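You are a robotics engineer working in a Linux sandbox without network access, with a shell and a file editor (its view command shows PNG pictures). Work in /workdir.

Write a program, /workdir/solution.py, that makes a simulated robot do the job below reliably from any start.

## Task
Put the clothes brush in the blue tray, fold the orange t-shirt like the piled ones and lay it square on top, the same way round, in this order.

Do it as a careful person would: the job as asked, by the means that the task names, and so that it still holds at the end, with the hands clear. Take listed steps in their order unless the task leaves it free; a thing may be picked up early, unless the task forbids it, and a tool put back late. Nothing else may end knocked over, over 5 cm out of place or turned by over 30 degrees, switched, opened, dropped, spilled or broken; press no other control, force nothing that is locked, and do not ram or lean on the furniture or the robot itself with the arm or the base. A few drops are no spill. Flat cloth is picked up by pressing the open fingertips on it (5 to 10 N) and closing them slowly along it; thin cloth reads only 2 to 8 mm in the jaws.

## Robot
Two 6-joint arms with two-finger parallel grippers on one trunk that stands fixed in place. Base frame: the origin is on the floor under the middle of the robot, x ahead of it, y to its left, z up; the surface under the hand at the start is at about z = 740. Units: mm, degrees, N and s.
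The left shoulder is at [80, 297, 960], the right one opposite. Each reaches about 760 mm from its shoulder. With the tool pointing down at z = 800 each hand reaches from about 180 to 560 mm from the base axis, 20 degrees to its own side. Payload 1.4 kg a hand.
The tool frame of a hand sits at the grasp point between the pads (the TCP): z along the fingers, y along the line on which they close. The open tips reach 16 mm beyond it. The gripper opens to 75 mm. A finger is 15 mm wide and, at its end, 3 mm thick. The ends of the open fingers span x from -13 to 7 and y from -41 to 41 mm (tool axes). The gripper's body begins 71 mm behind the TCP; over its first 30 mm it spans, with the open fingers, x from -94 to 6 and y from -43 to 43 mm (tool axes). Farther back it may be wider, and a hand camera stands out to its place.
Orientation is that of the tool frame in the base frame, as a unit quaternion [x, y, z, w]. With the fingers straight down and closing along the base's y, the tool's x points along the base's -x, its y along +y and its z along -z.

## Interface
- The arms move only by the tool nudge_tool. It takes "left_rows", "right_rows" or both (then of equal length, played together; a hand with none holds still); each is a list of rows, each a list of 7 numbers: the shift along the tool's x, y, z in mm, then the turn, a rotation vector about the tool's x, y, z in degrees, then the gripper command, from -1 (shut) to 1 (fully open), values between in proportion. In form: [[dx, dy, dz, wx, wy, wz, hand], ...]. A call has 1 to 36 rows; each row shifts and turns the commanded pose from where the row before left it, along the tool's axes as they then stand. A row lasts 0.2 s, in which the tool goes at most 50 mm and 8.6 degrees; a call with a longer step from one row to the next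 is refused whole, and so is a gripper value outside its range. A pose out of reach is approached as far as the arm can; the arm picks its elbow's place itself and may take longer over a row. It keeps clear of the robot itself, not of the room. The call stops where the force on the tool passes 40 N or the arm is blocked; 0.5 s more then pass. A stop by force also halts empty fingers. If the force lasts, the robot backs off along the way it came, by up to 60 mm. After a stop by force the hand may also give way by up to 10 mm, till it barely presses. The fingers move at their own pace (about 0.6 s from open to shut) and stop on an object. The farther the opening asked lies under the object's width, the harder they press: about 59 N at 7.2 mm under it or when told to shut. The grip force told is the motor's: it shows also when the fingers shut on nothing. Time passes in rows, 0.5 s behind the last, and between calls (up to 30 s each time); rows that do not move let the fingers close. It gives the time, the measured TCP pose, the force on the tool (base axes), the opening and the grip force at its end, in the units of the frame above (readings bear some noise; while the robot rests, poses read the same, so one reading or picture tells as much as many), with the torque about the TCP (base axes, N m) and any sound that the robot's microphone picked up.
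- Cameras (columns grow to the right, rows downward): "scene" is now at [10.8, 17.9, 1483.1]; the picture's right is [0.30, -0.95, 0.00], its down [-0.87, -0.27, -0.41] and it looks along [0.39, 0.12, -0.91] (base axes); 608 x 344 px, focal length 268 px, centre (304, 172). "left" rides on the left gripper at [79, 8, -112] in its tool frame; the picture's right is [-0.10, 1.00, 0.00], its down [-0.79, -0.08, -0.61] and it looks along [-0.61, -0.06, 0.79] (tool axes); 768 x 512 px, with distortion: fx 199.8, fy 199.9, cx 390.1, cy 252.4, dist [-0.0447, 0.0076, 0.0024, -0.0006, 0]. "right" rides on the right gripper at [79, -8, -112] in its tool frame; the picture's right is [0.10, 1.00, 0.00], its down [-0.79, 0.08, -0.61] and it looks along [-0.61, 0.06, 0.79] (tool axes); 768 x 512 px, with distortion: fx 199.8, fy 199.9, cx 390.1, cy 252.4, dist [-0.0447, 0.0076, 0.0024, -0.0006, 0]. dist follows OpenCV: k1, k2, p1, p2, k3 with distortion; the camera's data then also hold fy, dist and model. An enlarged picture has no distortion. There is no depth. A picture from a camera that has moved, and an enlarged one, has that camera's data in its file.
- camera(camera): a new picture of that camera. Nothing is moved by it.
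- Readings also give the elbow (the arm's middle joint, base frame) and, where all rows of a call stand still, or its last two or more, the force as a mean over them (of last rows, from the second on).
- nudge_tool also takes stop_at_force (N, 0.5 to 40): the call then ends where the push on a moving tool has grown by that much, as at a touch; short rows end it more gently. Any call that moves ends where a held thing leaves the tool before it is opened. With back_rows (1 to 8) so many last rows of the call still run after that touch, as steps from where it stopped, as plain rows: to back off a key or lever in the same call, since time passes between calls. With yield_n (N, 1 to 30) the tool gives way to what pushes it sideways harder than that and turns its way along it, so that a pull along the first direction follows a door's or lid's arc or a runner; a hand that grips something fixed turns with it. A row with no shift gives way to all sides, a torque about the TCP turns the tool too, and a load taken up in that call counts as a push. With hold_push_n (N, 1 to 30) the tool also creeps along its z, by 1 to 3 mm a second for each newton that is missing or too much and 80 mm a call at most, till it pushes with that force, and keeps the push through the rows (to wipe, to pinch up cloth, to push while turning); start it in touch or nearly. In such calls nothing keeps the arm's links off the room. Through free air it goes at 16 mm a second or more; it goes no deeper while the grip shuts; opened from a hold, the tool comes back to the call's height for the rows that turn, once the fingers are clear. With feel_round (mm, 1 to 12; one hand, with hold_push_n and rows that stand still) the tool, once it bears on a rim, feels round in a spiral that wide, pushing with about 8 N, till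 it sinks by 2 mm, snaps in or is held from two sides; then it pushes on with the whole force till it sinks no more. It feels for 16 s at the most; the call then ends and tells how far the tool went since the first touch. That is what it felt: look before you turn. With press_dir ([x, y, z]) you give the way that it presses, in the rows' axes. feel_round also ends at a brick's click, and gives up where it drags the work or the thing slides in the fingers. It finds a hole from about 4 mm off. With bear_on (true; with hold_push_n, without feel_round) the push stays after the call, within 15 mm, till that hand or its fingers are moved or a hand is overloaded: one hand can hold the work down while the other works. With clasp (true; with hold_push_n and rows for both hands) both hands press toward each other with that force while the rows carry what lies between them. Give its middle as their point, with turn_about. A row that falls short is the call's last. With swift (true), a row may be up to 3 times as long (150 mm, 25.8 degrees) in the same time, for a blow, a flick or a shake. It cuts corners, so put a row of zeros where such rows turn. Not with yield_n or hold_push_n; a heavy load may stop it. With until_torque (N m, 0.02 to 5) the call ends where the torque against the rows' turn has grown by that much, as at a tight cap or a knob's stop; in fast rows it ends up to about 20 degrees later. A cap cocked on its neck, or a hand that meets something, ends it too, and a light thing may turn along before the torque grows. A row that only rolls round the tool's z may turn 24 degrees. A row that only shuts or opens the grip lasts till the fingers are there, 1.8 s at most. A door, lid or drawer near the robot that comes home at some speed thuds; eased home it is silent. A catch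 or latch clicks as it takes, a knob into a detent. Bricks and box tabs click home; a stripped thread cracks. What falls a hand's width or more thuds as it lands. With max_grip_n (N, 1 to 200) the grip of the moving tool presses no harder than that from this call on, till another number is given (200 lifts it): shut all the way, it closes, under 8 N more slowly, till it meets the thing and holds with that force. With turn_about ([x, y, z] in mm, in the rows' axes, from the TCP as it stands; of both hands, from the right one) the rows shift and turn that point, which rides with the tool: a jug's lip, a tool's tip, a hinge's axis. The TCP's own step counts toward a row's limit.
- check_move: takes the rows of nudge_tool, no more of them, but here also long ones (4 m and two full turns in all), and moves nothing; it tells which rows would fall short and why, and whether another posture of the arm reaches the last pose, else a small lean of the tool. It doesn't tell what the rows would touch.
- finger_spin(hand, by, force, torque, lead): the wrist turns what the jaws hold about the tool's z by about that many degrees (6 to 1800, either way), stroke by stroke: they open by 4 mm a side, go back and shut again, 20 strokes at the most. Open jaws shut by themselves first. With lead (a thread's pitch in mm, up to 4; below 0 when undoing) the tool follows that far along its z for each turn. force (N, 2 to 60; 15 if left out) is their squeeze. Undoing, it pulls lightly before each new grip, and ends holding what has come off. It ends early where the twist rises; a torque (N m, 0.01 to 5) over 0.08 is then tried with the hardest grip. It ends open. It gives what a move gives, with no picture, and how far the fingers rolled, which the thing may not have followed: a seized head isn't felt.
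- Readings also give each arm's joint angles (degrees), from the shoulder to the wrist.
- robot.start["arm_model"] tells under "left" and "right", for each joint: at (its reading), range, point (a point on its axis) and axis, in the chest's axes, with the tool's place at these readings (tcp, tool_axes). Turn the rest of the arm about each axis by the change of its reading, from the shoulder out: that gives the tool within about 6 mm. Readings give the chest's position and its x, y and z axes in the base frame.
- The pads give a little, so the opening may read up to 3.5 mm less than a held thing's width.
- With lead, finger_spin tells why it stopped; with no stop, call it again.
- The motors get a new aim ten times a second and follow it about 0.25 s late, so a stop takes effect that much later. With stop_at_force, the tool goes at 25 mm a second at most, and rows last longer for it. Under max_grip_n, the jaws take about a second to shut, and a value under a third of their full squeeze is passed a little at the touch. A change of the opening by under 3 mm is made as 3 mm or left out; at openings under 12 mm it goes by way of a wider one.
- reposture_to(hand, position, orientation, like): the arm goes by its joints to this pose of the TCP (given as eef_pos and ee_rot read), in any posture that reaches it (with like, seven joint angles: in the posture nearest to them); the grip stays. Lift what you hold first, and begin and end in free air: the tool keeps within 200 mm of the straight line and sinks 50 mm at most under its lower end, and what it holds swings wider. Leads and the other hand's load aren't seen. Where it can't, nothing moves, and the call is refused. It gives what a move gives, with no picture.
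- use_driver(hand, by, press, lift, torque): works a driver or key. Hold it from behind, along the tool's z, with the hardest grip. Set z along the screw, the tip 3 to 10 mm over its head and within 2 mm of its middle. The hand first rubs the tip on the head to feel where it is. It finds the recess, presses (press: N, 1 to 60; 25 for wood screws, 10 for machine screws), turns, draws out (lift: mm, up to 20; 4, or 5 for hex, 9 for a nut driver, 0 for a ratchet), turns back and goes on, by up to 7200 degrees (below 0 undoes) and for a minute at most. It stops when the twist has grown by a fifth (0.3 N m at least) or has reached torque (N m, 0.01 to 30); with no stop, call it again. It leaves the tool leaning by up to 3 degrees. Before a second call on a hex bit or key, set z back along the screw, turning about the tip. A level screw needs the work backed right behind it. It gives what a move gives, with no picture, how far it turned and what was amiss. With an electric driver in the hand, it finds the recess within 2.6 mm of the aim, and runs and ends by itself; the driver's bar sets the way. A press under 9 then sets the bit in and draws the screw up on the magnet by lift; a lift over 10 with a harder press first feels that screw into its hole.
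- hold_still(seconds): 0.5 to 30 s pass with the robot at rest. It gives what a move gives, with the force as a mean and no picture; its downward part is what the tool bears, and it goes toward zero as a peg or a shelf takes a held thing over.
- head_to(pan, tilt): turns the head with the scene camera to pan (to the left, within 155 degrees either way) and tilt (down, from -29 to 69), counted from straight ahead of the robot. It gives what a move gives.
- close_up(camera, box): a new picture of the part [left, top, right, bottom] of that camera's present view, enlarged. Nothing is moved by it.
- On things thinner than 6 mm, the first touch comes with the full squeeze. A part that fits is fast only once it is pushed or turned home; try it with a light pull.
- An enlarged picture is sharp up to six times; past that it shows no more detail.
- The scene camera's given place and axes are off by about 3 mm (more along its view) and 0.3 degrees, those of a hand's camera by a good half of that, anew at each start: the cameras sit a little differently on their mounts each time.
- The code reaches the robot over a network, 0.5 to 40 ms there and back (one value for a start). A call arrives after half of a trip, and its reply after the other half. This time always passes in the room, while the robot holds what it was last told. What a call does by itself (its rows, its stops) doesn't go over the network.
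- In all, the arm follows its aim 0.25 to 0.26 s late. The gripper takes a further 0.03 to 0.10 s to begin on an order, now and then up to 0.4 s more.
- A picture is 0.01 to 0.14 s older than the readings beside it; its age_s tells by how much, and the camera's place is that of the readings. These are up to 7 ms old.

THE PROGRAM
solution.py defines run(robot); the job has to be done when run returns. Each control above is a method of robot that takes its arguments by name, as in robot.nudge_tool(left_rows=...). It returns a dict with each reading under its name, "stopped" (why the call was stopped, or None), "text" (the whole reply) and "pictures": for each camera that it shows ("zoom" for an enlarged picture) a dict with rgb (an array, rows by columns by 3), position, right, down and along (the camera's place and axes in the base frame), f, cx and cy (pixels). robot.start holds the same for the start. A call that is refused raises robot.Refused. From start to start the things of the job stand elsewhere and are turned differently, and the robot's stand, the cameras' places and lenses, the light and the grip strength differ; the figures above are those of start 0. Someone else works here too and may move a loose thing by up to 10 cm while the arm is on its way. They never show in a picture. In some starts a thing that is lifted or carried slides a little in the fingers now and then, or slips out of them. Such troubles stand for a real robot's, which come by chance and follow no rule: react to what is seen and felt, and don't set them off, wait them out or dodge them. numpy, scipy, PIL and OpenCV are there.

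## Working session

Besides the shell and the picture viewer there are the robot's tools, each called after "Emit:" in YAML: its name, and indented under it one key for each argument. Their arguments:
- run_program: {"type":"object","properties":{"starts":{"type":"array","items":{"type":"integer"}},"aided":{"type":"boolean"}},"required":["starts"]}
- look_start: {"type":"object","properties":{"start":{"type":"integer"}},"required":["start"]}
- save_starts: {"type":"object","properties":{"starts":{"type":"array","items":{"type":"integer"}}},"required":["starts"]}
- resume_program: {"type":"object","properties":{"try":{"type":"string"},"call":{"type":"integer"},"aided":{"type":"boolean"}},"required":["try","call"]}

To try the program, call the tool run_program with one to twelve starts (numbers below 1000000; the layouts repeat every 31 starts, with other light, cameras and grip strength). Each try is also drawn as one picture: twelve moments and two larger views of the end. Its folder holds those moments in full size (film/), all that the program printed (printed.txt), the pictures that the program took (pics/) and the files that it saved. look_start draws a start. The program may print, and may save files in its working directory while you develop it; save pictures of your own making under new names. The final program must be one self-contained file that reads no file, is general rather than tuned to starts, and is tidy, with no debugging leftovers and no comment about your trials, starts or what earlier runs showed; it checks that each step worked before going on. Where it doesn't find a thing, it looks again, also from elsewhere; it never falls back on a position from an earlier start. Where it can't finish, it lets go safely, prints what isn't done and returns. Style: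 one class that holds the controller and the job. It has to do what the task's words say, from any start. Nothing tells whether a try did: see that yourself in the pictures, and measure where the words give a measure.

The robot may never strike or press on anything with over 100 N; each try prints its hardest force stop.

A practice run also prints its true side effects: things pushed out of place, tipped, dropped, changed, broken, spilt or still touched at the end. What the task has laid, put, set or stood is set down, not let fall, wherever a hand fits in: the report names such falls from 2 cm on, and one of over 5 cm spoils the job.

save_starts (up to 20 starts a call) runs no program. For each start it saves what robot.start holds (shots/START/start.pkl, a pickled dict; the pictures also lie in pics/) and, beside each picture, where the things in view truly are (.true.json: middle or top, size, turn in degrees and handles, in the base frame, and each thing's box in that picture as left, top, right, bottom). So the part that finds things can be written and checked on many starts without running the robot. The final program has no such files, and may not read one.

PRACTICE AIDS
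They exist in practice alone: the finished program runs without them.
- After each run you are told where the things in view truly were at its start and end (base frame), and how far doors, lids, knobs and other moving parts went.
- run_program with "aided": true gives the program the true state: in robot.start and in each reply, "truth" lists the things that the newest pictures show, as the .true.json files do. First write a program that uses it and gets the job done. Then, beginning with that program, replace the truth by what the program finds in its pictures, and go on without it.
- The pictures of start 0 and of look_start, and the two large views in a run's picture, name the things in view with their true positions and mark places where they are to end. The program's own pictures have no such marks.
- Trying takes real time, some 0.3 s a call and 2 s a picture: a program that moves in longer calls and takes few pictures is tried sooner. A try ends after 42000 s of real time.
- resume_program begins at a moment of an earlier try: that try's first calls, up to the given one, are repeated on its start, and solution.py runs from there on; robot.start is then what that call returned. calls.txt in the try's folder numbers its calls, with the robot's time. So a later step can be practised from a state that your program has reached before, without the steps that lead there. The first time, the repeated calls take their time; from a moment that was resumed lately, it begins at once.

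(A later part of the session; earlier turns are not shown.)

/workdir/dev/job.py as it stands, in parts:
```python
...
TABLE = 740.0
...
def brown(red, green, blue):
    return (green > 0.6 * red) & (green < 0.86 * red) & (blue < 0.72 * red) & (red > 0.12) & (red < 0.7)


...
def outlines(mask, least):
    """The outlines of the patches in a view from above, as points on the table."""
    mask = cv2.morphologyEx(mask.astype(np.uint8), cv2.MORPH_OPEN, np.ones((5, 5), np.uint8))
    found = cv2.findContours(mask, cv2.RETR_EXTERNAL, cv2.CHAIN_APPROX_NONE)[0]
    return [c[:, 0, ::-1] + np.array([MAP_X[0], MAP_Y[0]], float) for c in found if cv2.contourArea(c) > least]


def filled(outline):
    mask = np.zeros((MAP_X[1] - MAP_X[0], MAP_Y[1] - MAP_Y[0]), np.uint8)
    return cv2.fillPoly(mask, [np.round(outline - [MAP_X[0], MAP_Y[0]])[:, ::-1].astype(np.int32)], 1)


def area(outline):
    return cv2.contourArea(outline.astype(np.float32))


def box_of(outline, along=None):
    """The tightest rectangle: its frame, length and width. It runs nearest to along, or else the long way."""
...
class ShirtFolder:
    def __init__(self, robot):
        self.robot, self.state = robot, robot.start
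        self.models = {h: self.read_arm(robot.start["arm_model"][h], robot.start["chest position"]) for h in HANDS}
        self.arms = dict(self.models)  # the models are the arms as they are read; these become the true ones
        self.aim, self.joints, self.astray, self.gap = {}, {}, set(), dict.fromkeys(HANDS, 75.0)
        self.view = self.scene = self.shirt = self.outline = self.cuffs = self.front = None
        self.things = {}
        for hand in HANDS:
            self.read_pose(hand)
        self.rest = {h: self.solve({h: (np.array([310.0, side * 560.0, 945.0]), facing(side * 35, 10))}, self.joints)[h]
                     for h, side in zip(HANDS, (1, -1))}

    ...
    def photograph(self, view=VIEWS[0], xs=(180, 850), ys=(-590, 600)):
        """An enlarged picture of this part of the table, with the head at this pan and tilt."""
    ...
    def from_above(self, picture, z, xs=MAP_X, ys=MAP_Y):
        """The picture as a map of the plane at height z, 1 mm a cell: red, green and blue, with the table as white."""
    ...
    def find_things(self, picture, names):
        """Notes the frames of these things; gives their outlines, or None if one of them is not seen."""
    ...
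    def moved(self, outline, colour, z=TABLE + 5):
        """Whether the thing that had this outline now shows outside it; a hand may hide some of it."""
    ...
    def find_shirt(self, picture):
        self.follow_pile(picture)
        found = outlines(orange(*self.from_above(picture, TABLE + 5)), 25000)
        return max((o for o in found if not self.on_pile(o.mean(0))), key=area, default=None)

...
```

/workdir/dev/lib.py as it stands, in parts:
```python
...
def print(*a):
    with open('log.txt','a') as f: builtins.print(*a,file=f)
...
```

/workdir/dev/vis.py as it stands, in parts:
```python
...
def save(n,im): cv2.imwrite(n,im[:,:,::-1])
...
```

```bash
cd /workdir; sed -n 420,760p solution.py
```

```text
                        for h, (p, r) in goal.items())
            for remaining in range(int(parts) + 1, 0, -1):
                for hand, (p, r) in goal.items():
                    p0, r0 = aim[hand]
                    p1, r1 = aim[hand] = (p0 + (p - p0) / remaining, blend(r0, r, 1 / remaining))
                    grip = (self.gap[hand] if gap is None else gap) / 37.5 - 1
                    rows[hand].append(np.r_[r0.T @ (p1 - p0), np.degrees(rotvec(r0.T @ r1)), grip].tolist())
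                ends.append((dict(aim), step, gap))
        return rows, ends

    def play(self, steps, gaps=None):
        """Moves through these joint sets; gaps is the opening, or one for each set."""
        rows, ends = self.rows_for(steps, gaps if isinstance(gaps, list) else [gaps] * len(steps))
        done = 0
        while done < len(ends):
            self.state = self.robot.nudge_tool(**{h + "_rows": r[done:done + 36] for h, r in rows.items()})
            short = re.search(r"out of reach[^\n]*?row (\d+)", self.state["text"])
            done = min(done + (int(short[1]) if short else 36), len(ends))
            aim, step, gap = ends[done - 1]
            self.aim.update(aim)
            self.joints.update(step)
            if gap is not None:
                self.gap.update(dict.fromkeys(rows, gap))
            if short or self.state["stopped"]:
                self.astray.update(rows)
            if self.state["stopped"]:
                for hand in rows:
                    self.read_pose(hand)
                raise Setback(self.state["stopped"])

    def park(self):
        """Takes the hands out of the camera's way, and sets anew the aim of one that fell short of it."""
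        away = {h: q for h, q in self.rest.items() if np.abs(q - self.joints[h]).max() > 0.05}
        if away:
            self.play(self.transit(away), 75.0)
        for hand in sorted(self.astray):
            position, rot = self.aim[hand]
            self.state = self.robot.reposture_to(
                hand=hand, position=position.tolist(), orientation=Rotation.from_matrix(rot).as_quat().tolist(),
                like=np.insert(np.degrees(self.joints[hand]), 2, 0.0).tolist())
        self.astray.clear()

    def raised(self, joints, heights, back=0.0, **limits):
        """Joint sets with the hands at these heights over their place, drawn back along the fingers by a share."""
        now = {h: self.pose(h, q) for h, q in joints.items()}
        return self.plan([{h: (p + d * ((1 - back) * UP - back * r[:, 2]), r) for h, (p, r) in now.items()}
                          for d in heights], joints, **limits)

    def release(self, hands, gap=25.0):
        here = {h: self.joints[h] for h in hands}
        self.play([here] * 3 + self.raised(here, (12, 30, 55, 80, 105), back=0.6), gap)

    def let_go(self):
        """Sets down whatever the hands hold, opens them and lifts them clear."""
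        for hand in HANDS:
            if self.gap[hand] < 1 and self.holds(hand):
                tip, rot = self.pose(hand, self.joints[hand])
                heights = np.arange(tip[2], self.ground(tip[None])[0] + 10, -15.0)
                if len(heights):
                    self.play(self.plan([{hand: (at_height(tip, z), rot)} for z in heights]))
        low = [h for h in HANDS if self.pose(h, self.joints[h])[0][2] < TABLE + 120]
        if low:
            self.release(low, 60.0)

    def holds(self, hand, thickness=0.7):
        return self.state[hand + "_grip_width"] > thickness

    def gather(self, press):
        """Closes the pressed fingers in small steps, and goes on when the rising cloth jumps between them."""
        for remaining in range(3, -1, -1):
            width = min(self.state[h + "_grip_width"] for h in press)
            gaps = np.arange(width, 12, -6).tolist() + [0.0, 0.0]
            try:
                return self.play([press] * len(gaps), gaps)
            except Setback as stop:
                if not remaining or "left the tool" not in str(stop):
                    raise

    def pinch(self, goals, gap=30.0, force=8.0, z=TABLE + 1, thickness=0.7):
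        """Presses the open fingertips on the cloth at these goals (place, tool axes) and closes them slowly.

        The hands first touch lightly, which tells the height, and their own cameras correct the place. A hand that
        gets less than this thickness tries again farther in. Gives for each hand its tool axes and its correction.
        """
        down = self.reach({h: (at_height(p, z), r) for h, (p, r) in goals.items()}, level=True, force=force)
        above = self.raised(down, (55, 28, 12), level=True)
        self.play(self.transit(above[0]) + above[1:] + [down] + [self.pressed(down, 3.5)] * 2, gap)
        self.joints.update(down)
        if self.moved(self.outline, orange):
            raise Setback("the t-shirt has been moved")
        grips, floors = {}, {h: np.clip(self.read_tip(h)[2], z - 10, z + 10) for h in goals}
        for miss in range(3):
            spots = {h: p + 3 * miss * unit(self.outline.mean(0) - p) for h, (p, _) in goals.items() if h not in grips}
            spots = {h: p + self.sight_error(h, p) for h, p in spots.items()}
            touch = {h: self.joints[h] for h in spots}
            down = self.solve({h: (at_height(p, floors[h]), goals[h][1]) for h, p in spots.items()},
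                              self.joints, level=True, force=force)
            hop = self.raised(touch, (16, 16), level=True) + self.raised(down, (16, 16, 6), level=True)
            press = self.pressed(down, force + miss)
            self.play([touch] + hop + [down] + [press] * 2, gap)
            self.gather(press)
            self.joints.update(down)
            grips.update({h: (self.pose(h, q)[1], spots[h] - goals[h][0])
                          for h, q in down.items() if self.holds(h, thickness)})
            empty = {h: q for h, q in down.items() if h not in grips}
            if not empty:
                return grips
            hop = self.raised(empty, (8, 16, 16, 16, 6), level=True)
            self.play(hop + [empty] + [self.pressed(empty, 3.5)] * 2, [0.0] * 2 + [gap] * 6)
            self.joints.update(empty)
        self.release(goals)
        raise Setback("the pinch missed the cloth")

    def slide(self, spots, motion, angle, detour=0.0, force=4.0):
        """Presses open hands on the cloth at these spots (place, yaw, tilt) and takes it along by a motion.

        The motion turns by angle. Cloth turns under a hand more easily while it travels, so the way may bow out
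        to the left by detour.
        """
        start = np.mean([spot[0] for spot in spots.values()], 0)
        shift = placed(motion, start) - start
        waypoints = []
        for s in np.linspace(0, 1, int(max(abs(angle) / 4.5, (np.linalg.norm(shift) + 2 * detour) / 12)) + 3):
            carrier = frame(start + shift * s + [0, detour * np.sin(np.pi * s)], angle * s)
            waypoints.append({h: (at_height(placed(carrier, p - start), TABLE + 4), facing(yaw + angle * s, tilt))
                              for h, (p, yaw, tilt) in spots.items()})
        steps = self.plan(waypoints, self.reach(waypoints[0], level=True, force=force), level=True, force=force)
        above = self.raised(steps[0], (15, 55), level=True)
        presses = [self.pressed(step, force) for step in steps]
        self.play(self.transit(above[1]) + [above[0], steps[0], presses[0]], 75.0)
        self.play(presses + [steps[-1]] + self.raised(steps[-1], (20, 50, 80)))

    # ------------------------------------------------------------------ pictures

    @staticmethod
    def project(picture, points):
        ray = np.asarray(points, float) - picture["position"]
        depth = np.maximum(ray @ picture["along"], 1.0)
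        x, y = ray @ picture["right"] / depth, ray @ picture["down"] / depth
        k1, k2, p1, p2, _ = picture.get("dist", np.zeros(5))
        square = np.minimum(x * x + y * y, 9.0)
        radial = 1 + k1 * square + k2 * square ** 2
        return np.stack([picture["cx"] + picture["f"] * (x * radial + 2 * p1 * x * y + p2 * (square + 2 * x * x)),
                         picture["cy"] + picture["f"] * (y * radial + 2 * p2 * x * y + p1 * (square + 2 * y * y))], -1)

    def photograph(self, view=VIEWS[0], xs=(180, 850), ys=(-590, 600)):
        """An enlarged picture of this part of the table, with the head at this pan and tilt."""
        if view != self.view:
            self.view, self.state = view, self.robot.head_to(pan=view[0], tilt=view[1])
            self.scene = self.robot.camera(camera="scene")["pictures"]["scene"]
        pixels = self.project(self.scene, [[x, y, TABLE] for x in xs for y in ys])
        size = self.scene["rgb"].shape[1::-1]
        box = np.r_[np.clip(pixels.min(0), 0, size), np.clip(pixels.max(0), 0, size)]
        return self.robot.close_up(camera="scene", box=box.tolist())["pictures"]["zoom"]

    def from_above(self, picture, z, xs=MAP_X, ys=MAP_Y):
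        """The picture as a map of the plane at height z, 1 mm a cell: red, green and blue, with the table as white."""
        def colours(x, y):
            x, y = np.meshgrid(x, y, indexing="ij")
            pixels = self.project(picture, np.stack([x, y, np.full(x.shape, z)], -1)).astype(np.float32) - 0.5
            return cv2.remap(picture["rgb"], pixels[..., 0], pixels[..., 1], cv2.INTER_LINEAR).astype(np.float32)

        sample = colours(np.arange(200, 800, 5), np.arange(-480, 500, 5)).reshape(-1, 3)
        brightness = sample.min(1)
        white = np.median(sample[brightness >= np.percentile(brightness[brightness > 0], 75)], 0)
        return cv2.GaussianBlur(colours(np.arange(*xs), np.arange(*ys)) / white, (0, 0), 1.0).transpose(2, 0, 1)

    def hand_picture(self, hand):
        """A picture of this hand's camera, with the camera's place as the true arm has it."""
        picture = self.robot.camera(camera=hand)["pictures"][hand]
        rot, shift = self.misreading(hand, self.arms[hand], self.read_joints(hand))
        return {**picture, "position": rot @ picture["position"] + shift,
                **{axis: rot @ picture[axis] for axis in ("right", "down", "along")}}

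    def sighting(self, hand):
        """The hand's joints, its camera's place, and the rays from there to the edge of the flat shirt."""
        picture = self.robot.camera(camera=hand)["pictures"][hand]
        view = self.from_above(picture, TABLE + 3)
        bare = cv2.dilate(whitish(*view).astype(np.uint8), np.ones((13, 13), np.uint8)) > 0
        points = np.vstack(outlines(orange(*view), 300) + [np.zeros((0, 2))])[::5]
        points = points[bare[tuple((points - [MAP_X[0], MAP_Y[0]]).astype(int).T)]]
        rays = np.c_[points, np.full(len(points), TABLE + 3)] - picture["position"]
        return self.read_joints(hand), np.array(picture["position"]), rays[np.linalg.norm(rays, axis=1) < 700]

    def fit_arm(self, hand, sightings):
        """The arm that best lays these sightings on the shirt's mapped outline, and the share of them that fit."""
        tree, across = cKDTree(self.outline), normals(self.outline)
        rays = np.vstack([rays for _, _, rays in sightings])
        degrees_per_mm = np.degrees(-rays[:, 2] / np.sum(rays ** 2, 1))

        def landing(errors):
            arm, points = self.amended(hand, errors * DOUBTS), []
            for q, camera, seen in sightings:
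                rot, shift = self.misreading(hand, arm, q)
                eye, turned = rot @ camera + shift, seen @ rot.T
                points.append(eye[:2] + turned[:, :2] * (eye[2] - TABLE - 3) / np.maximum(-turned[:, 2:], 1.0))
            return np.vstack(points)

        errors, basis = np.zeros(len(DOUBTS)), np.eye(len(DOUBTS))
        for scale in np.geomspace(4.0, 0.3, 20):
            points = landing(errors)
            distance, nearest = tree.query(points)
            use = (distance < 70) & (self.outline[nearest, 0] > HIDDEN + 15)
            normal = across[nearest] * degrees_per_mm[:, None]
            miss = np.sum((points - self.outline[nearest]) * normal, 1)[use]
            slope = np.array([np.sum((landing(errors + 0.01 * e) - points) * normal, 1)[use] / 0.01 for e in basis])
            weights = 0.25 * scale ** 2 / (scale ** 2 + miss ** 2) ** 2
            errors -= np.linalg.solve(slope * weights @ slope.T + basis, slope @ (weights * miss) + errors)
        return self.amended(hand, errors * DOUBTS), np.sum(np.abs(miss) < 0.6) / max(len(miss), 200)

    def sight_error(self, hand, spot, window=60, play=24):
        """How far the hand, which touches the table, must move to be at this spot of the shirt's mapped outline."""
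        picture, (x, y) = self.hand_picture(hand), np.round(spot).astype(int)
        tip, slant = self.read_tip(hand), abs(self.aim[hand][1][2, 0])
        xs, ys = (x - window, x + window + 1), (y - window, y + window + 1)
        view = self.from_above(picture, tip[2] + 2 - 10 * slant, xs, ys)
        wide = window + play
        mapped = np.zeros((2 * wide + 1,) * 2, np.float32)
        cv2.fillPoly(mapped, [np.round(self.outline - [x - wide, y - wide])[:, ::-1].astype(np.int32)], 2.0)
        mapped = (mapped - 1) * (np.arange(x - wide, x + wide + 1) > HIDDEN + 4).astype(np.float32)[:, None]
        seen = (orange(*view).astype(np.float32) - whitish(*view)) * (np.arange(*xs) > HIDDEN + 12)[:, None]
        shifts = np.stack(np.meshgrid(*[np.arange(play, -play - 1, -1.0)] * 2, indexing="ij"), -1)
        score = cv2.matchTemplate(mapped, seen.astype(np.float32), cv2.TM_CCORR) - 0.6 * np.sum(shifts ** 2, -1)
        return shifts[np.unravel_index(np.argmax(score), score.shape)] + 0.6 * self.shortfall()[hand][:2]

    def search(self, name, finder):
        """What the finder makes of a picture of the table, from the first view in which it finds anything."""
        self.park()
        for view in VIEWS:
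            found = finder(self.photograph(view))
            if found is not None:
                return found
        raise Halt(f"the {name} cannot be found")

    def find_box(self, picture, colour, size, z):
        """The outline of the patch of this colour, in the right arm's reach, that is most like a box of this size."""
        found = [o for o in outlines(colour(*self.from_above(picture, z)), 0.2 * size[0] * size[1])
                 if np.linalg.norm(o.mean(0) - self.shoulder("right")) < 770]
        misfits = [np.abs(np.add(box_of(o)[1:], [0.7 * unseen(o, size[0]), 0]) - size - 3).max() for o in found]
        return found[int(np.argmin(misfits))] if found and min(misfits) < 32 else None

    def find_things(self, picture, names):
        """Notes the frames of these things; gives their outlines, or None if one of them is not seen."""
        kinds = dict(brush=(brown, BRUSH_SIZE, TABLE + 23), tray=(bluish, TRAY_SIZE, TABLE + 14),
                     pile=(orange, FOLDED_SIZE, TABLE + 22))
        found = {name: self.find_box(picture, *kinds[name]) for name in names}
        if any(o is None for o in found.values()):
            return None
        self.things.update({name: box_of(o, 0 if name == "pile" else None)[0] for name, o in found.items()})
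        return found

    def moved(self, outline, colour, z=TABLE + 5):
        """Whether the thing that had this outline now shows outside it; a hand may hide some of it."""
        beside = cv2.distanceTransform(1 - filled(outline), cv2.DIST_L2, 3)
        for patch in outlines(colour(*self.from_above(self.photograph(self.view), z)), 0.03 * area(outline)):
            spread = beside[filled(patch) > 0]
            on_pile = colour is orange and self.on_pile(patch.mean(0))
            if not on_pile and spread.min() < 70 and np.sum(spread > 8) > 250:
                return True
        return False

    def on_pile(self, point):
        return np.all(np.abs(local(self.things["pile"], point)) < np.array(FOLDED_SIZE) / 2 + 20)

    def follow_pile(self, picture):
        """Brings the pile's frame up to date, if the picture shows all of the pile."""
        for outline in outlines(orange(*self.from_above(picture, TABLE + 22)), 40000):
            box, *size = box_of(outline, 0)
            near = np.linalg.norm(box[:2, 2] - self.things["pile"][:2, 2]) < 130
            if near and np.abs(np.subtract(size, FOLDED_SIZE)).max() < 15:
                self.things["pile"] = box

    def find_shirt(self, picture):
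        self.follow_pile(picture)
        found = outlines(orange(*self.from_above(picture, TABLE + 5)), 25000)
        return max((o for o in found if not self.on_pile(o.mean(0))), key=area, default=None)

    def inspect_pile(self, z):
        """The outline of the pile and the frame of the white print on its top, which lies at height z."""
        self.park()
        x, y = self.things["pile"][:2, 2]
        picture = self.photograph(VIEWS[0], (x - 190, x + 240), (y - 240, y + 200))
        red, green, blue = self.from_above(picture, z)
        patches = [o for o in outlines(orange(red, green, blue), 30000) if self.on_pile(o.mean(0))]
        if not patches:
            raise Halt("the pile cannot be found")
        outline = max(patches, key=area)
        inside = cv2.distanceTransform(filled(outline), cv2.DIST_L2, 3) > 28
        weights = np.maximum(blue - np.median(blue[inside]) - 0.1, 0)[inside]
        if weights.sum() < 100:
            return outline, None
        points = np.argwhere(inside) + [MAP_X[0], MAP_Y[0]]
        line = np.linalg.eigh(np.cov(points.T, aweights=weights))[1][:, 1]
        return outline, frame(np.average(points, 0, weights), wrapped(heading(line) - 90, 180))

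    def follow_shirt(self, motion=np.eye(3)):
        """Looks at the shirt and moves its frame along with the stretches of its outline that have not changed."""
        before, self.outline = self.outline, self.search("t-shirt", self.find_shirt)
        self.shirt = register(before, self.outline, motion) @ self.shirt

    def edge(self, side, low, high):
        """How far the shirt reaches out to this side between two values of u."""
        u, v = local(self.shirt, self.outline).T
        return np.max(side * v[(u > low) & (u < high)], initial=0.0)

    # ------------------------------------------------------------------ the job

    def run(self):
        steps = [("put the brush in the tray", self.stow_brush), ("fold the t-shirt", self.fold_shirt),
                 ("lay the t-shirt on the pile", self.stack_shirt)]
        try:
            self.search("tray or pile", lambda p: self.find_things(p, ("tray", "pile")))
            for hand in HANDS:
                self.attempt(self.calibrate, hand)
            while steps:
                steps[0][1]()
                steps.pop(0)
        except (Halt, Setback, self.robot.Refused) as trouble:
            print("Not done: " + "; ".join(name for name, _ in steps) + f" ({trouble}).")
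            try:
                self.let_go()
                self.park()
            except (Setback, self.robot.Refused) as further:
                print(f"The hands could not be parked ({further}).")

    def attempt(self, action, *arguments):
        try:
            action(*arguments)
        except Setback:
            self.let_go()

    def calibrate(self, hand):
        """Lets the hand look at the flat shirt from several places, and amends its arm's model by what it sees."""
        for _ in range(2):
            self.outline, sightings = self.search("t-shirt", self.find_shirt), []
            for place in np.array(LOOKOUTS[hand], float):
                out = heading(place[:2] - self.shoulder(hand))
                yaw = out + np.clip(wrapped(heading(self.outline.mean(0) - place[:2]) - out), -80, 80)
                joints = self.reach({hand: (place, lean(toward(out), self.tilt_for(hand, place[:2])) @ facing(yaw))})
                self.play(self.transit(joints) + [joints] * 2)
                sightings.append(self.sighting(hand))
```

View /workdir/runs/068_start817/film.png

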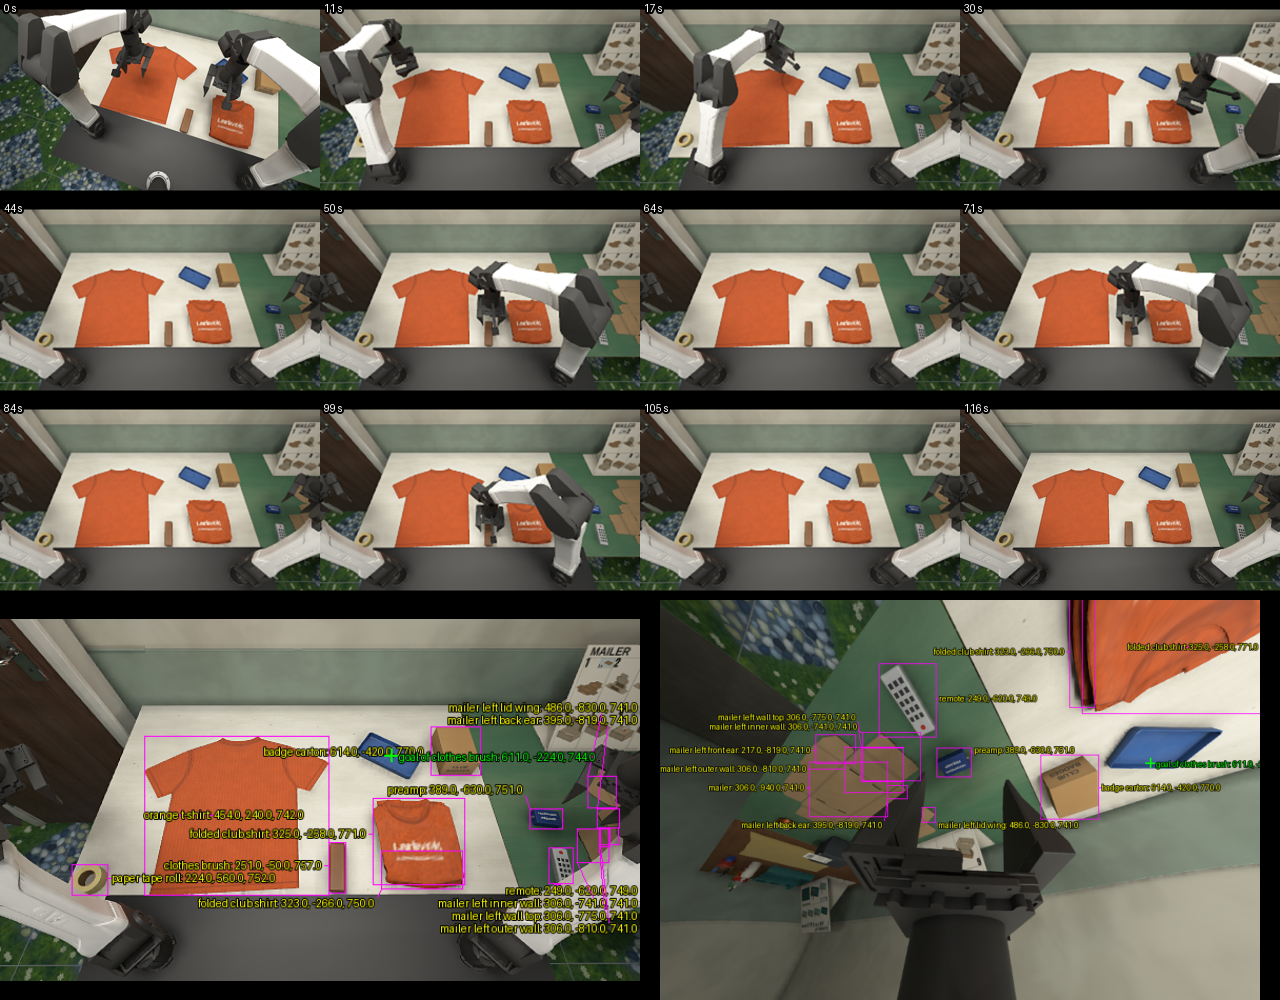

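```bash
cd /workdir; sed -n 760,1064p solution.py; ls runs/068_start817/pics | head -60
```

```text
                sightings.append(self.sighting(hand))
            arm, share = self.fit_arm(hand, sightings)
            if share > 0.75:
                self.arms[hand] = arm
                return

    def stow_brush(self):
        for _ in range(7):
            seen = self.search("brush, tray or pile", lambda p: self.find_things(p, ("brush", "tray", "pile")))
            ends = local(self.things["tray"], placed(self.things["brush"], [[-60, 0], [60, 0]]))
            if np.all(np.abs(ends) < np.array(TRAY_SIZE) / 2 - [3, 15]):
                return
            self.attempt(self.move_brush, seen)
        raise Halt("the brush does not stay in the tray")

    def hold_over(self, thing, spot, z):
        """The right hand's joints with its fingertips at this spot, closing across the thing."""
        options = []
        for yaw in (bearing(thing), bearing(thing) + 180):
            wish = facing(yaw)
            joints = self.reach({"right": (at_height(spot, z), wish)})
            tip, rot = self.pose("right", joints["right"])
            misfit = np.linalg.norm(tip - at_height(spot, z)) + swing(rot, wish)
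            options.append((misfit + 5 * abs(joints["right"][5]), joints))
        return min(options, key=lambda o: o[0])[1]

    def move_brush(self, seen):
        """Takes the brush to the tray, or back to where it lay if the tray has been moved meanwhile."""
        brush, tray = self.things["brush"], self.things["tray"]
        grasp = self.hold_over(brush, brush[:2, 2], TABLE + 5)
        outward = unit(tray[:2, 2] - self.shoulder("right")) * 0.3 * self.tilt_for("right", tray[:2, 2])
        place = self.hold_over(tray, tray[:2, 2] + outward, TABLE + 4)
        (_, taken), (tip, laid) = (self.pose("right", q["right"]) for q in (grasp, place))
        off_centre = laid @ taken.T @ brush[:, 0] * unseen(seen["brush"], BRUSH_SIZE[0]) / 2
        if off_centre.any():
            place = self.plan([{"right": (tip + off_centre * [1, 1, 0], laid)}], place)[0]
        from_table, from_tray = ([q] + self.raised(q, (8, 16, 24, 34, 48, 75)) for q in (grasp, place))
        self.play(self.transit(from_table[-1]) + [from_table[-2]] * 2, 75.0)
        if self.moved(seen["brush"], brown, TABLE + 23):
            raise Setback("the brush has been moved")
        self.play(from_table[-3::-1] + [grasp] * 2)
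        if self.read_tip("right")[2] > TABLE + 22:
            raise Setback("a finger has landed on the brush")
        self.play([grasp] * 3, 0.0)
        if abs(self.state["right_grip_width"] - BRUSH_SIZE[1]) > 8:
            raise Setback("the brush is not in the jaws")
        self.play(from_table[1:])
        self.play(self.transit(from_tray[-1], TABLE + 90))
        if not self.holds("right"):
            raise Setback("the brush has slipped out")
        way = from_tray
        if self.moved(seen["tray"], bluish, TABLE + 14):
            way = from_table
            self.play(self.transit(way[-1], TABLE + 90))
        self.play(way[-2::-1] + [way[0]])
        self.release(["right"], 54.0)

    def fold_shirt(self):
        self.measure_shirt()
        self.fold_side(1)
        x, y = placed(self.shirt, self.cuffs[-1]) - self.shoulder("left")
        if np.hypot(x, y) > 700:
            closer = self.shirt[:2, 2] + [0, -y - np.sqrt(max(670 ** 2 - x ** 2, 300 ** 2))]
            self.move_shirt(closer, {"left": (370, 20), "right": (100, 20)})
        self.fold_side(-1)
        self.centre_line()
        hem = np.array([max(245.0, self.front + 5), self.lane(125)])
        for tolerance in (15, 35):
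            if np.linalg.norm(self.shirt[:2, 2] - hem) > tolerance or abs(bearing(self.shirt)) > tolerance / 3:
                self.move_shirt(hem, {"left": (360, -15), "right": (100, -40)}, 0.0)
        self.fold_in_half()

    def lane(self, half_width):
        """How far to the left the shirt's middle must lie to keep this clear of the pile and the tray."""
        corners = np.array([[1, 1], [1, -1], [-1, 1], [-1, -1]]) / 2
        edge = max(placed(self.things[name], corners * size)[:, 1].max()
                   for name, size in (("pile", FOLDED_SIZE), ("tray", TRAY_SIZE)))
        return max(70.0, edge + half_width)

    def measure_shirt(self):
        """Sets the frame of the flat shirt by its sleeves' tips and its hem."""
        self.outline = self.search("t-shirt", self.find_shirt)
        left, right = self.outline[np.argmax(self.outline[:, 1])], self.outline[np.argmin(self.outline[:, 1])]
        chest = frame((left + right) / 2, heading(left - right) - 90)
        u, v = local(chest, self.outline).T
        self.shirt = chest @ frame([np.median(u[(u < u.min() + 25) & (v < 0) & (v > -150)]), 0], 0)
        self.front = self.shirt[0, 2] - 42
        self.cuffs = {side: local(self.shirt, outermost(self.outline, toward(bearing(self.shirt) + side * 70), 13))
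                      for side in (1, -1)}

    def move_shirt(self, hem, spots, ahead=None):
        """Slides the shirt, pressed at these places on it, till its hem is at this place."""
        way = hem - self.shirt[:2, 2]
        goal = frame(hem + 8 * unit(way), bearing(self.shirt) if ahead is None else ahead)
        motion = goal @ np.linalg.inv(self.shirt)
        yaws = {"left": -10, "right": 20}
        tilts = {h: max(self.tilt_for(h, placed(f, p)) for f in (self.shirt, goal)) for h, p in spots.items()}
        presses = {h: (placed(self.shirt, p), yaws[h], tilts[h]) for h, p in spots.items()}
        self.attempt(self.slide, presses, motion, bearing(motion))
        self.follow_shirt(motion)

    def fold_side(self, side):
        """Folds the left (1) or right (-1) side in: first the corner of the hem, then the sleeve."""
        half = self.edge(side, 20, 60)
        for miss in range(4):
            if self.edge(side, 5, 45) < half - 25:
                break
            inset = 12 + 3 * miss
            corner = placed(self.shirt, [24, side * (self.edge(side, 20, 28) - inset)])
            self.attempt(self.flip, side, corner, [24, side * (2 * HEM_LINE - half + inset)], 0, 0, 0.8)
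            self.follow_shirt()
        for miss in range(4):
            if self.edge(side, 250, 520) < 160:
                break
            u, v = self.cuffs[side]
            cuff = outermost(self.outline, toward(bearing(self.shirt) + side * 85), 13 + 3 * miss)
            self.attempt(self.flip, side, cuff, [u, 2 * side * SLEEVE_LINE - v], 35, -25, 0.65)
            self.follow_shirt()
        if self.edge(side, 0, 520) > 160:
            raise Halt("a side of the t-shirt does not stay folded")

    def flip(self, side, start, goal, yaw_start, yaw_end, rise):
        """Pinches the cloth at start and lays it over, in an arc, at the place goal on the shirt."""
        end, ahead = placed(self.shirt, goal), bearing(self.shirt)
        outward = toward(ahead + side * 90)
        wish = facing(ahead + side * yaw_start, self.tilt_for("left", start, -14))
        first, offset = self.pinch({"left": (start, wish)})["left"]
        last = lean(outward, 45) @ facing(ahead + side * yaw_end, self.tilt_for("left", end, -5))
        radius = abs((start - end) @ outward) / 2
        arc = [{"left": (at_height(start + offset + (end - start) * (1 - np.cos(np.pi * s)) / 2,
                                   TABLE + 4 + 14 * s + rise * radius * np.sin(np.pi * s)), blend(first, last, s))}
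               for s in np.linspace(0, 1, int(radius / 14) + 5)[1:]]
        self.play(self.plan(arc))
        self.release(["left"])

    def centre_line(self):
        """Sets the shirt's frame on the middle of the strip that it has become; gives the strip's length."""
        for _ in range(2):
            spots = np.linspace(25, 430, 10)
            middles = [(self.edge(1, u - 3, u + 3) - self.edge(-1, u - 3, u + 3)) / 2 for u in spots]
            slope, offset = np.polyfit(spots, middles, 1)
            self.shirt = self.shirt @ frame([0, offset], np.degrees(slope))
        u, v = local(self.shirt, self.outline).T
        hem = np.median(u[(u < 60) & (np.abs(v) < 70)])
        self.shirt = self.shirt @ frame([hem, 0], 0)
        return u.max() - hem

    def fold_in_half(self):
        for _ in range(4):
            length = box_of(self.outline, bearing(self.shirt))[1]
            if abs(length - FOLDED_SIZE[0]) < 50:
                return
            if length < 400:
                break
            self.attempt(self.lay_hem_on_collar)
            self.outline = self.search("t-shirt", self.find_shirt)
        raise Halt("the t-shirt does not fold in half")

    def lay_hem_on_collar(self, lift=245.0):
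        """Lifts the hem by both corners, which draws the collar back by half as much, and lays the hem on it."""
        length, ahead = self.centre_line(), bearing(self.shirt)
        across = {"left": self.edge(1, 10, 30) - 18, "right": 18 - self.edge(-1, 10, 30)}
        tilts, farther = {"left": -15, "right": 25}, {"left": 0, "right": 5}
        u, v = local(self.shirt, self.outline).T
        corners = {h: placed(self.shirt, [u[np.abs(v - a) < 8].min() + 12, a]) for h, a in across.items()}
        grips = self.pinch({h: (corners[h], facing(ahead + 90, tilts[h])) for h in HANDS}, 36.0)

        def both(along, height, pitch=10):
            return {h: (at_height(placed(self.shirt, [along, across[h]]) + offset, TABLE + height),
                        lean(toward(ahead), pitch) @ rot) for h, (rot, offset) in grips.items()}

        self.play(self.plan([both(12 + 8 * s, lift * s, 10 * s) for s in np.linspace(0, 1, 17)[1:]]))
        end = length - 0.52 * lift - 22
        self.play(self.plan([both(end - d, min(lift, 26 + 0.93 * d + 15 * np.sin(np.pi * min(1, d / 240))))
                             for d in np.linspace(end - 20, 8, 19)[1:]]))
        lag = self.shortfall()
        last = {h: (p + lag[h] * [1, 1, 0] + [farther[h], 0, 0], r) for h, (p, r) in both(end, 26).items()}
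        self.play(self.plan([last] * 2))
        self.release(HANDS)

    def stack_shirt(self):
        for _ in range(3):
            self.turn_round()
            model = self.inspect_pile(PILE_TOP - 2)[1]
            self.attempt(self.lay_on_pile)
            self.park()
            self.outline = self.find_shirt(self.photograph())
            if self.outline is None:
                return self.check_stack(model)
        raise Halt("the folded t-shirt cannot be picked up")

    def check_stack(self, model):
        outline, top = self.inspect_pile(PILE_TOP + 12)
        if top is None:
            raise Halt("the t-shirt does not lie face up")
        if model is not None and np.linalg.norm(top[:2, 2] - model[:2, 2]) > 55:
            raise Halt("the t-shirt does not lie like the one under it")
        overhang = (np.abs(local(self.things["pile"], outline)).max(0) - np.array(FOLDED_SIZE) / 2).max()
        if overhang > 32 or abs(wrapped(bearing(top) - bearing(self.things["pile"]))) > 15:
            raise Halt("the t-shirt does not lie square on the pile")

    def measure_package(self, ahead):
        """Sets the frame of the folded shirt, whose collar points about this way: its middle, square to the fold."""
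        box = box_of(self.outline, ahead)[0]
        u, v = local(box, self.outline).T
        spots = np.linspace(v.min(), v.max(), 21)[2:-2]
        near = np.array([u[np.abs(v - s) < 3].min() for s in spots])
        on_fold = near < np.median(near) + 14
        f = box @ frame([0, 0], -np.degrees(np.polyfit(spots[on_fold], near[on_fold], 1)[0]))
        points = local(f, self.outline)
        self.shirt = f @ frame((points.min(0) + points.max(0)) / 2, 0)

    def follow_package(self, expected):
        """Looks at the folded shirt, and finds the way it points by laying its last outline on the new one."""
        before, self.outline = self.outline, self.search("t-shirt", self.find_shirt)
        tree, options = cKDTree(self.outline), []
        for quarter in range(4):
            box = box_of(self.outline, expected + 90 * quarter)[0]
            motion = register(before, self.outline, box @ np.linalg.inv(self.shirt))
            misfit = tree.query(placed(motion, before))[0].mean()
            options.append((misfit + abs(wrapped(bearing(box) - expected)) / 75, bearing(box)))
        self.measure_package(min(options)[1])

    def turn_round(self, grip=0.94):
        """Twists the package clockwise under the left hand till its collar points at the robot.

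        The cloth follows the hand's turn by the share grip.
        """
        self.measure_package(bearing(self.shirt))
        for _ in range(6):
            goal = np.array([max(365.0, self.front + 150), max(40.0, self.things["pile"][1, 2] + 312)])
            missing, centre = wrapped(177 - bearing(self.shirt) + 90) - 90, self.shirt[:2, 2]
            stretch = np.linalg.norm(placed(self.shirt, [-112, 55]) - self.shoulder("right"))
            stroke, detour = np.clip(missing / grip, -220, 220), 120.0
            if abs(missing) < 20:
                if np.linalg.norm(goal - centre) < 60:
                    if stretch < 550:
                        return
                    goal = centre - (stretch - 528) * toward(20)
                stroke = detour = 0.0
            yaw = heading((centre + goal) / 2 - self.shoulder("left")) - stroke / 2
            motion = frame(goal, stroke) @ frame(-centre, 0)
            self.attempt(self.slide, {"left": (centre, yaw, 0.0)}, motion, stroke, detour)
            self.follow_package(bearing(self.shirt) + stroke * grip)
        raise Halt("the folded t-shirt does not turn round")

    def lay_on_pile(self):
        """Lifts the package by its fold and lays it on the pile, collar first, toward the robot.

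        The hands hold it well inside the corners, where the folded-in sleeves hang in balance.
        """
        package, pile = self.shirt @ frame([0, 0], 180), self.things["pile"]
        u, v = local(package, self.outline).T
        ahead, fold, hang = bearing(package), v[u > u.max() - 60], np.ptp(u) - 22
        near_end = 50 - np.ptp(u) / 2
        far_end = near_end + hang - 6
        across, tilts = {"left": fold.max() - 47, "right": fold.min() + 42}, {"left": 37, "right": -25}

        # At full stretch the left hand leans over and swings the cloth to the right, so the aim is moved left.
        stretch = np.linalg.norm(placed(pile, [far_end, across["left"]]) - self.shoulder("left"))
        pile = pile @ frame([0, np.clip((stretch - 705) / 8, 0, 7)], 0)
        across["left"] += np.clip(1.2 * (stretch - 774), 0, 19)
        along = {h: u[np.abs(v - a) < 8].max() - 13 for h, a in across.items()}
        grips = self.pinch({h: (placed(package, [along[h], across[h]]), facing(ahead - 90, tilts[h])) for h in HANDS},
                           47.0, 10.0, TABLE + 5, 3.4)
        held = np.array([np.mean(list(along.values())), (fold.max() + fold.min()) / 2])

        def both(x, y, z, angle, apart):
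            places = {h: [along[h], across[h] + apart * s] - held for h, s in zip(HANDS, (1, -1))}
            return {h: (at_height(placed(frame([x, y], angle), places[h]) + offset, z), turn(UP, angle - ahead) @ rot)
                    for h, (rot, offset) in grips.items()}

        def over_table(back, z):
            return (*placed(package, held - [back, 0]), z, ahead, 0.0)

        def over_pile(forward, height, apart=0.0):
            return (*placed(pile, [forward, 0]), PILE_TOP + height, bearing(pile), apart)

        far = over_pile(far_end, hang + 25)
        lift = [over_table(0, TABLE + 5), over_table(30, TABLE + 90), over_table(40, far[2])]
        carry = np.linspace(0, np.pi, int(np.linalg.norm(np.subtract(far, lift[-1])[:2]) / 50) + 5)[1:]
        course = (spaced(lift, [0.04, 0.12, 0.24, 0.38, 0.52, 0.66, 0.8, 0.92, 1])
                  + spaced([lift[-1], far], (1 - np.cos(carry)) / 2))
        steps = self.plan([both(*point) for point in course])
        self.play(steps + [steps[-1]] * 6)

        # The soft arms sag by different amounts, so the hands are levelled for the way down.
        lag, shares = self.shortfall(), 1 - np.linspace(1, 0, 17) ** 1.3
        level = dict(zip(HANDS, np.array([0.5, -0.5]) * (lag["left"][2] - lag["right"][2])))
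        lay = [far] + [over_pile(far_end + (near_end - far_end) * s, z + 22 * s, 3 * s) for s, z in drape(hang)]
        self.play(self.plan([{h: (p + level[h] * (1 - s ** 2) * UP, r) for h, (p, r) in both(*point).items()}
                             for s, point in zip(shares, spaced(lay, shares))]))

        # The opened fingers brush the pinched edge flat, as far as the chest allows without twisting the hands.
        lag, stroke, here = self.shortfall(), np.clip(pile[0, 2] + near_end - 196, 0, 40), dict(self.joints)
        sweep = [both(*over_pile(near_end - stroke * s, 18, 3 + 20 * s)) for s in np.linspace(0.125, 1, 5)]
        steps = self.plan([{h: (p + lag[h] * UP, r) for h, (p, r) in goals.items()} for goals in sweep])
        axes = {h: self.pose(h, q)[1] for h, q in here.items()}
        steps = takewhile(lambda step: all(swing(self.pose(h, q)[1], axes[h]) < 25 for h, q in step.items()), steps)
        self.play([here] * 3 + list(steps), 35.0)
        self.release(HANDS, 35.0)


def run(robot):
    ShirtFolder(robot).run()
000_left.json
000_left.png
000_right.json
000_right.png
000_scene.json
000_scene.png
003_scene.json
003_scene.png
004_zoom.json
004_zoom.png
005_zoom.json
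005_zoom.png
007_left.json
007_left.png
010_left.json
010_left.png
013_left.json
013_left.png
015_left.json
015_left.png
018_left.json
018_left.png
020_zoom.json
020_zoom.png
023_right.json
023_right.png
025_right.json
025_right.png
027_right.json
027_right.png
030_right.json
030_right.png
032_right.json
032_right.png
035_zoom.json
035_zoom.png
037_zoom.json
037_zoom.png
041_zoom.json
041_zoom.png
044_zoom.json
044_zoom.png
048_zoom.json
048_zoom.png
050_zoom.json
050_zoom.png
054_zoom.json
054_zoom.png
057_zoom.json
057_zoom.png
061_zoom.json
061_zoom.png
063_zoom.json
063_zoom.png
067_zoom.json
067_zoom.png
070_zoom.json
070_zoom.png
074_zoom.json
074_zoom.png
```

View /workdir/dev/t.png

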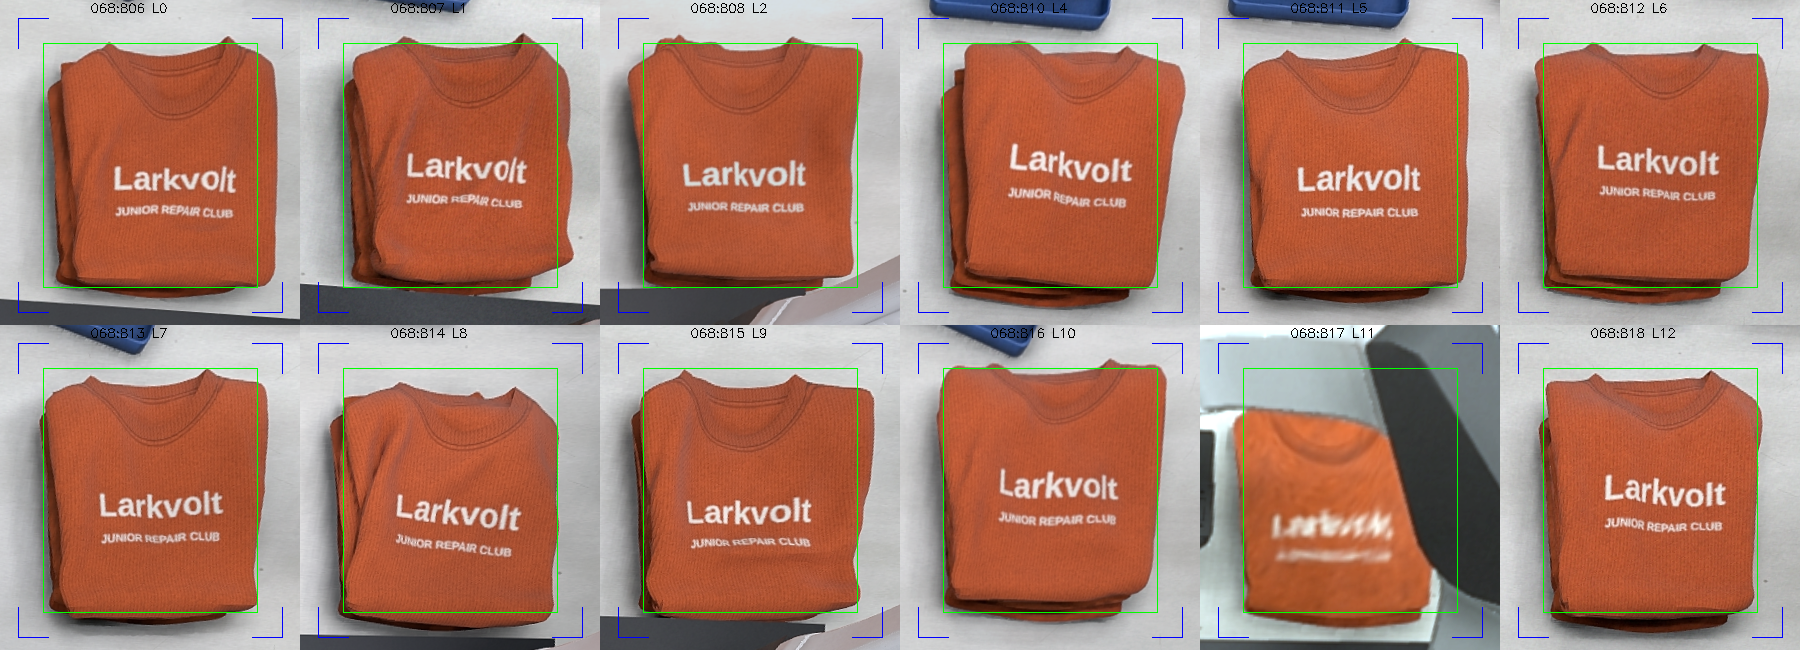

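```bash
cd /workdir/dev; cat > d817.py <<'EOF'
import sys, json, numpy as np, cv2
from PIL import Image
sys.path.insert(0,'.')
import job as J
def load(p):
    d=json.load(open(p+'.json')); 
    d={k:(np.array(v) if isinstance(v,list) else v) for k,v in d.items()}
    d['rgb']=np.array(Image.open(p+'.png').convert('RGB'))
    return d
S=J.ShirtFolder.__new__(J.ShirtFolder)
base='../runs/068_start817/pics/'
tiles=[]
for n in ('035_zoom','037_zoom','044_zoom'):
    p=load(base+n); print(list(p.keys())) if n=='035_zoom' else None
    v=S.from_above(p,J.TABLE+23)
    img=np.clip(v.transpose(1,2,0)*220,0,255).astype(np.uint8).copy()
    for o in J.outlines(J.brown(*v),100):
        print(n,o.mean(0).round(),J.area(o),np.round(J.box_of(o)[1:]))
        cv2.polylines(img,[np.round(o-[150,-680])[:,::-1].astype(np.int32)],True,(0,255,0),1)
    tiles.append(cv2.resize(img[0:330,430:780][::-1,::-1],None,fx=1.6,fy=1.6))
Image.fromarray(np.hstack(tiles)).save('u.png')
EOF
python d817.py
```

```text
['position', 'right', 'down', 'along', 'f', 'cx', 'cy', 'age_s', 'rgb']
035_zoom [ 594. -391.] 7733.0 [178. 126.]
035_zoom [528. 657.] 20923.0 [302.  86.]
035_zoom [220. 575.] 659.5 [39. 26.]
035_zoom [248. -43.] 4532.0 [124.  38.]
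037_zoom [ 654. -368.] 2004.0 [94. 28.]
037_zoom [404. 654.] 102.5 [18.  9.]
037_zoom [534. 658.] 21104.0 [308.  86.]
037_zoom [383. 646.] 118.0 [21.  9.]
037_zoom [389. -33.] 366.5 [28. 19.]
037_zoom [388. -91.] 335.5 [37. 14.]
037_zoom [220. 574.] 671.5 [39. 27.]
037_zoom [238. -40.] 3322.5 [106.  36.]
044_zoom [ 653. -368.] 2035.5 [95. 28.]
044_zoom [535. 657.] 21002.5 [303.  86.]
044_zoom [383. 643.] 169.5 [30.  8.]
044_zoom [389. -31.] 455.0 [36. 20.]
044_zoom [383. -91.] 432.0 [50. 13.]
044_zoom [220. 574.] 678.5 [39. 27.]
044_zoom [238. -40.] 3338.5 [107.  36.]
```

View /workdir/dev/u.png

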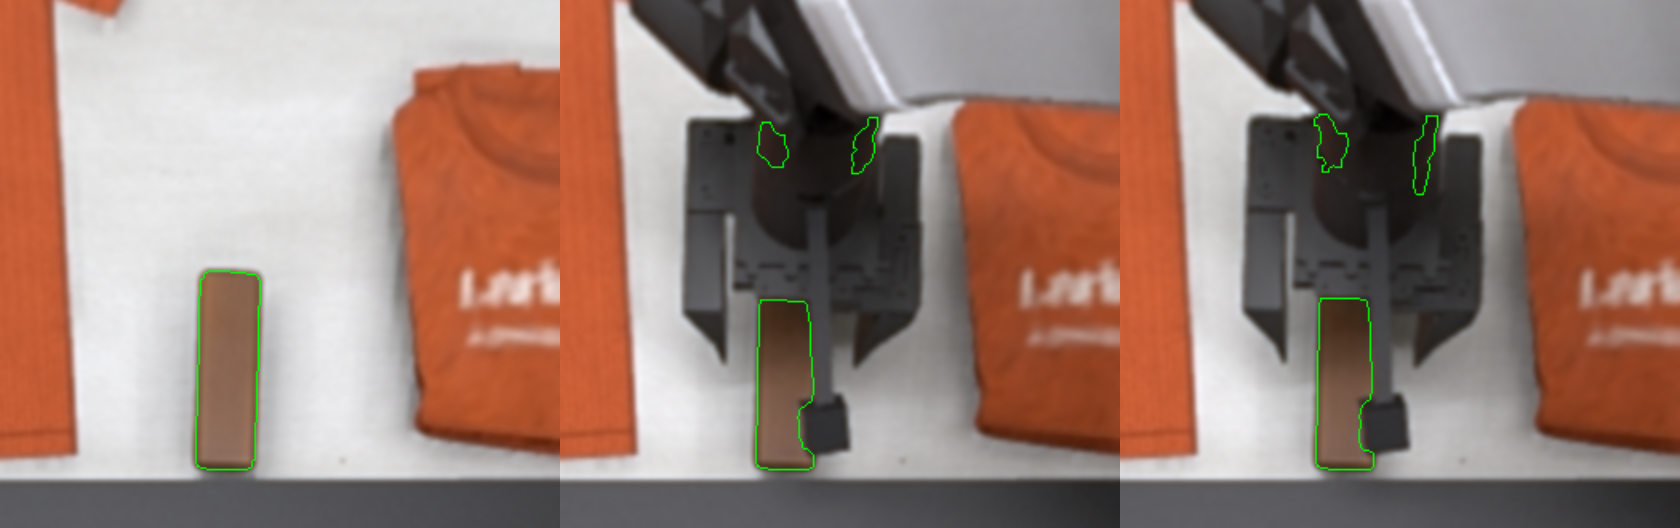

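```bash
cd /workdir/dev; python - <<'EOF'
s=open('job.py').read()
old=s[s.index("    def moved(self, outline, colour"):s.index("    def on_pile(self, point):")]
new='''    def moved(self, outline, colour, z=TABLE + 5):
        """Whether the thing that had this outline now shows outside it; a hand may hide some of it.

        A hand can also mirror the thing's colour, so an alarm that a new look has proved false is not given again.
        """
        if any(cKDTree(earlier).query(outline)[0].mean() < 1.5 for earlier in self.alarms):
            return False
        beside, least = cv2.distanceTransform(1 - filled(outline), cv2.DIST_L2, 3), max(0.03 * area(outline), 900)
        for patch in outlines(colour(*self.from_above(self.photograph(self.view), z)), least):
            spread = beside[filled(patch) > 0]
            on_pile = colour is orange and self.on_pile(patch.mean(0))
            if not on_pile and spread.min() < 70 and np.sum(spread > 8) > 250:
                self.alarms.append(outline)
                return True
        return False

'''
s=s.replace(old,new)
s=s.replace("        self.things = {}\n","        self.things, self.alarms = {}, []\n")
open('job.py','w').write(s)
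EOF
cp job.py job_v14.py; diff job_v13.py job_v14.py
cat > d817b.py <<'EOF'
import sys, json, glob, numpy as np, cv2
from PIL import Image
from scipy.spatial import cKDTree
sys.path.insert(0,'.')
import job as J
def load(p):
    d=json.load(open(p+'.json')); 
    d={k:(np.array(v) if isinstance(v,list) else v) for k,v in d.items()}
    d['rgb']=np.array(Image.open(p+'.png').convert('RGB'))
    return d
S=J.ShirtFolder.__new__(J.ShirtFolder)
S.arms={'right':{'points':np.array([[80,-297,960.]])}}; S.things={}
base='../runs/068_start817/pics/'
prev=None
for n in ('035_zoom','041_zoom','048_zoom','054_zoom','061_zoom','067_zoom'):
    p=load(base+n); f=S.find_things(p,('brush','tray','pile')); f['shirt']=S.find_shirt(p)
    if prev: print({k:round(cKDTree(prev[k]).query(f[k])[0].mean(),2) for k in f})
    prev=f
for n in ('037_zoom','044_zoom','050_zoom','057_zoom','063_zoom'):
    S.alarms=[]; S.view=None; S.photograph=lambda v: load(base+n)
    print(n,S.moved(prev['brush'],J.brown,J.TABLE+23))
EOF
python d817b.py
```

```text
219c219
<         self.things = {}
---
>         self.things, self.alarms = {}, []
672,674c672,679
<         """Whether the thing that had this outline now shows outside it; a hand may hide some of it."""
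<         beside = cv2.distanceTransform(1 - filled(outline), cv2.DIST_L2, 3)
<         for patch in outlines(colour(*self.from_above(self.photograph(self.view), z)), 0.03 * area(outline)):
---
>         """Whether the thing that had this outline now shows outside it; a hand may hide some of it.
> 
>         A hand can also mirror the thing's colour, so an alarm that a new look has proved false is not given again.
>         """
>         if any(cKDTree(earlier).query(outline)[0].mean() < 1.5 for earlier in self.alarms):
>             return False
>         beside, least = cv2.distanceTransform(1 - filled(outline), cv2.DIST_L2, 3), max(0.03 * area(outline), 900)
>         for patch in outlines(colour(*self.from_above(self.photograph(self.view), z)), least):
677a683
>                 self.alarms.append(outline)
{'brush': np.float64(0.09), 'tray': np.float64(0.05), 'pile': np.float64(0.04), 'shirt': np.float64(0.04)}
{'brush': np.float64(0.08), 'tray': np.float64(0.06), 'pile': np.float64(0.06), 'shirt': np.float64(0.06)}
{'brush': np.float64(0.09), 'tray': np.float64(0.09), 'pile': np.float64(0.08), 'shirt': np.float64(0.08)}
{'brush': np.float64(0.04), 'tray': np.float64(0.06), 'pile': np.float64(0.04), 'shirt': np.float64(0.06)}
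{'brush': np.float64(0.35), 'tray': np.float64(0.07), 'pile': np.float64(0.04), 'shirt': np.float64(0.05)}
037_zoom False
044_zoom False
050_zoom False
057_zoom False
063_zoom False
```

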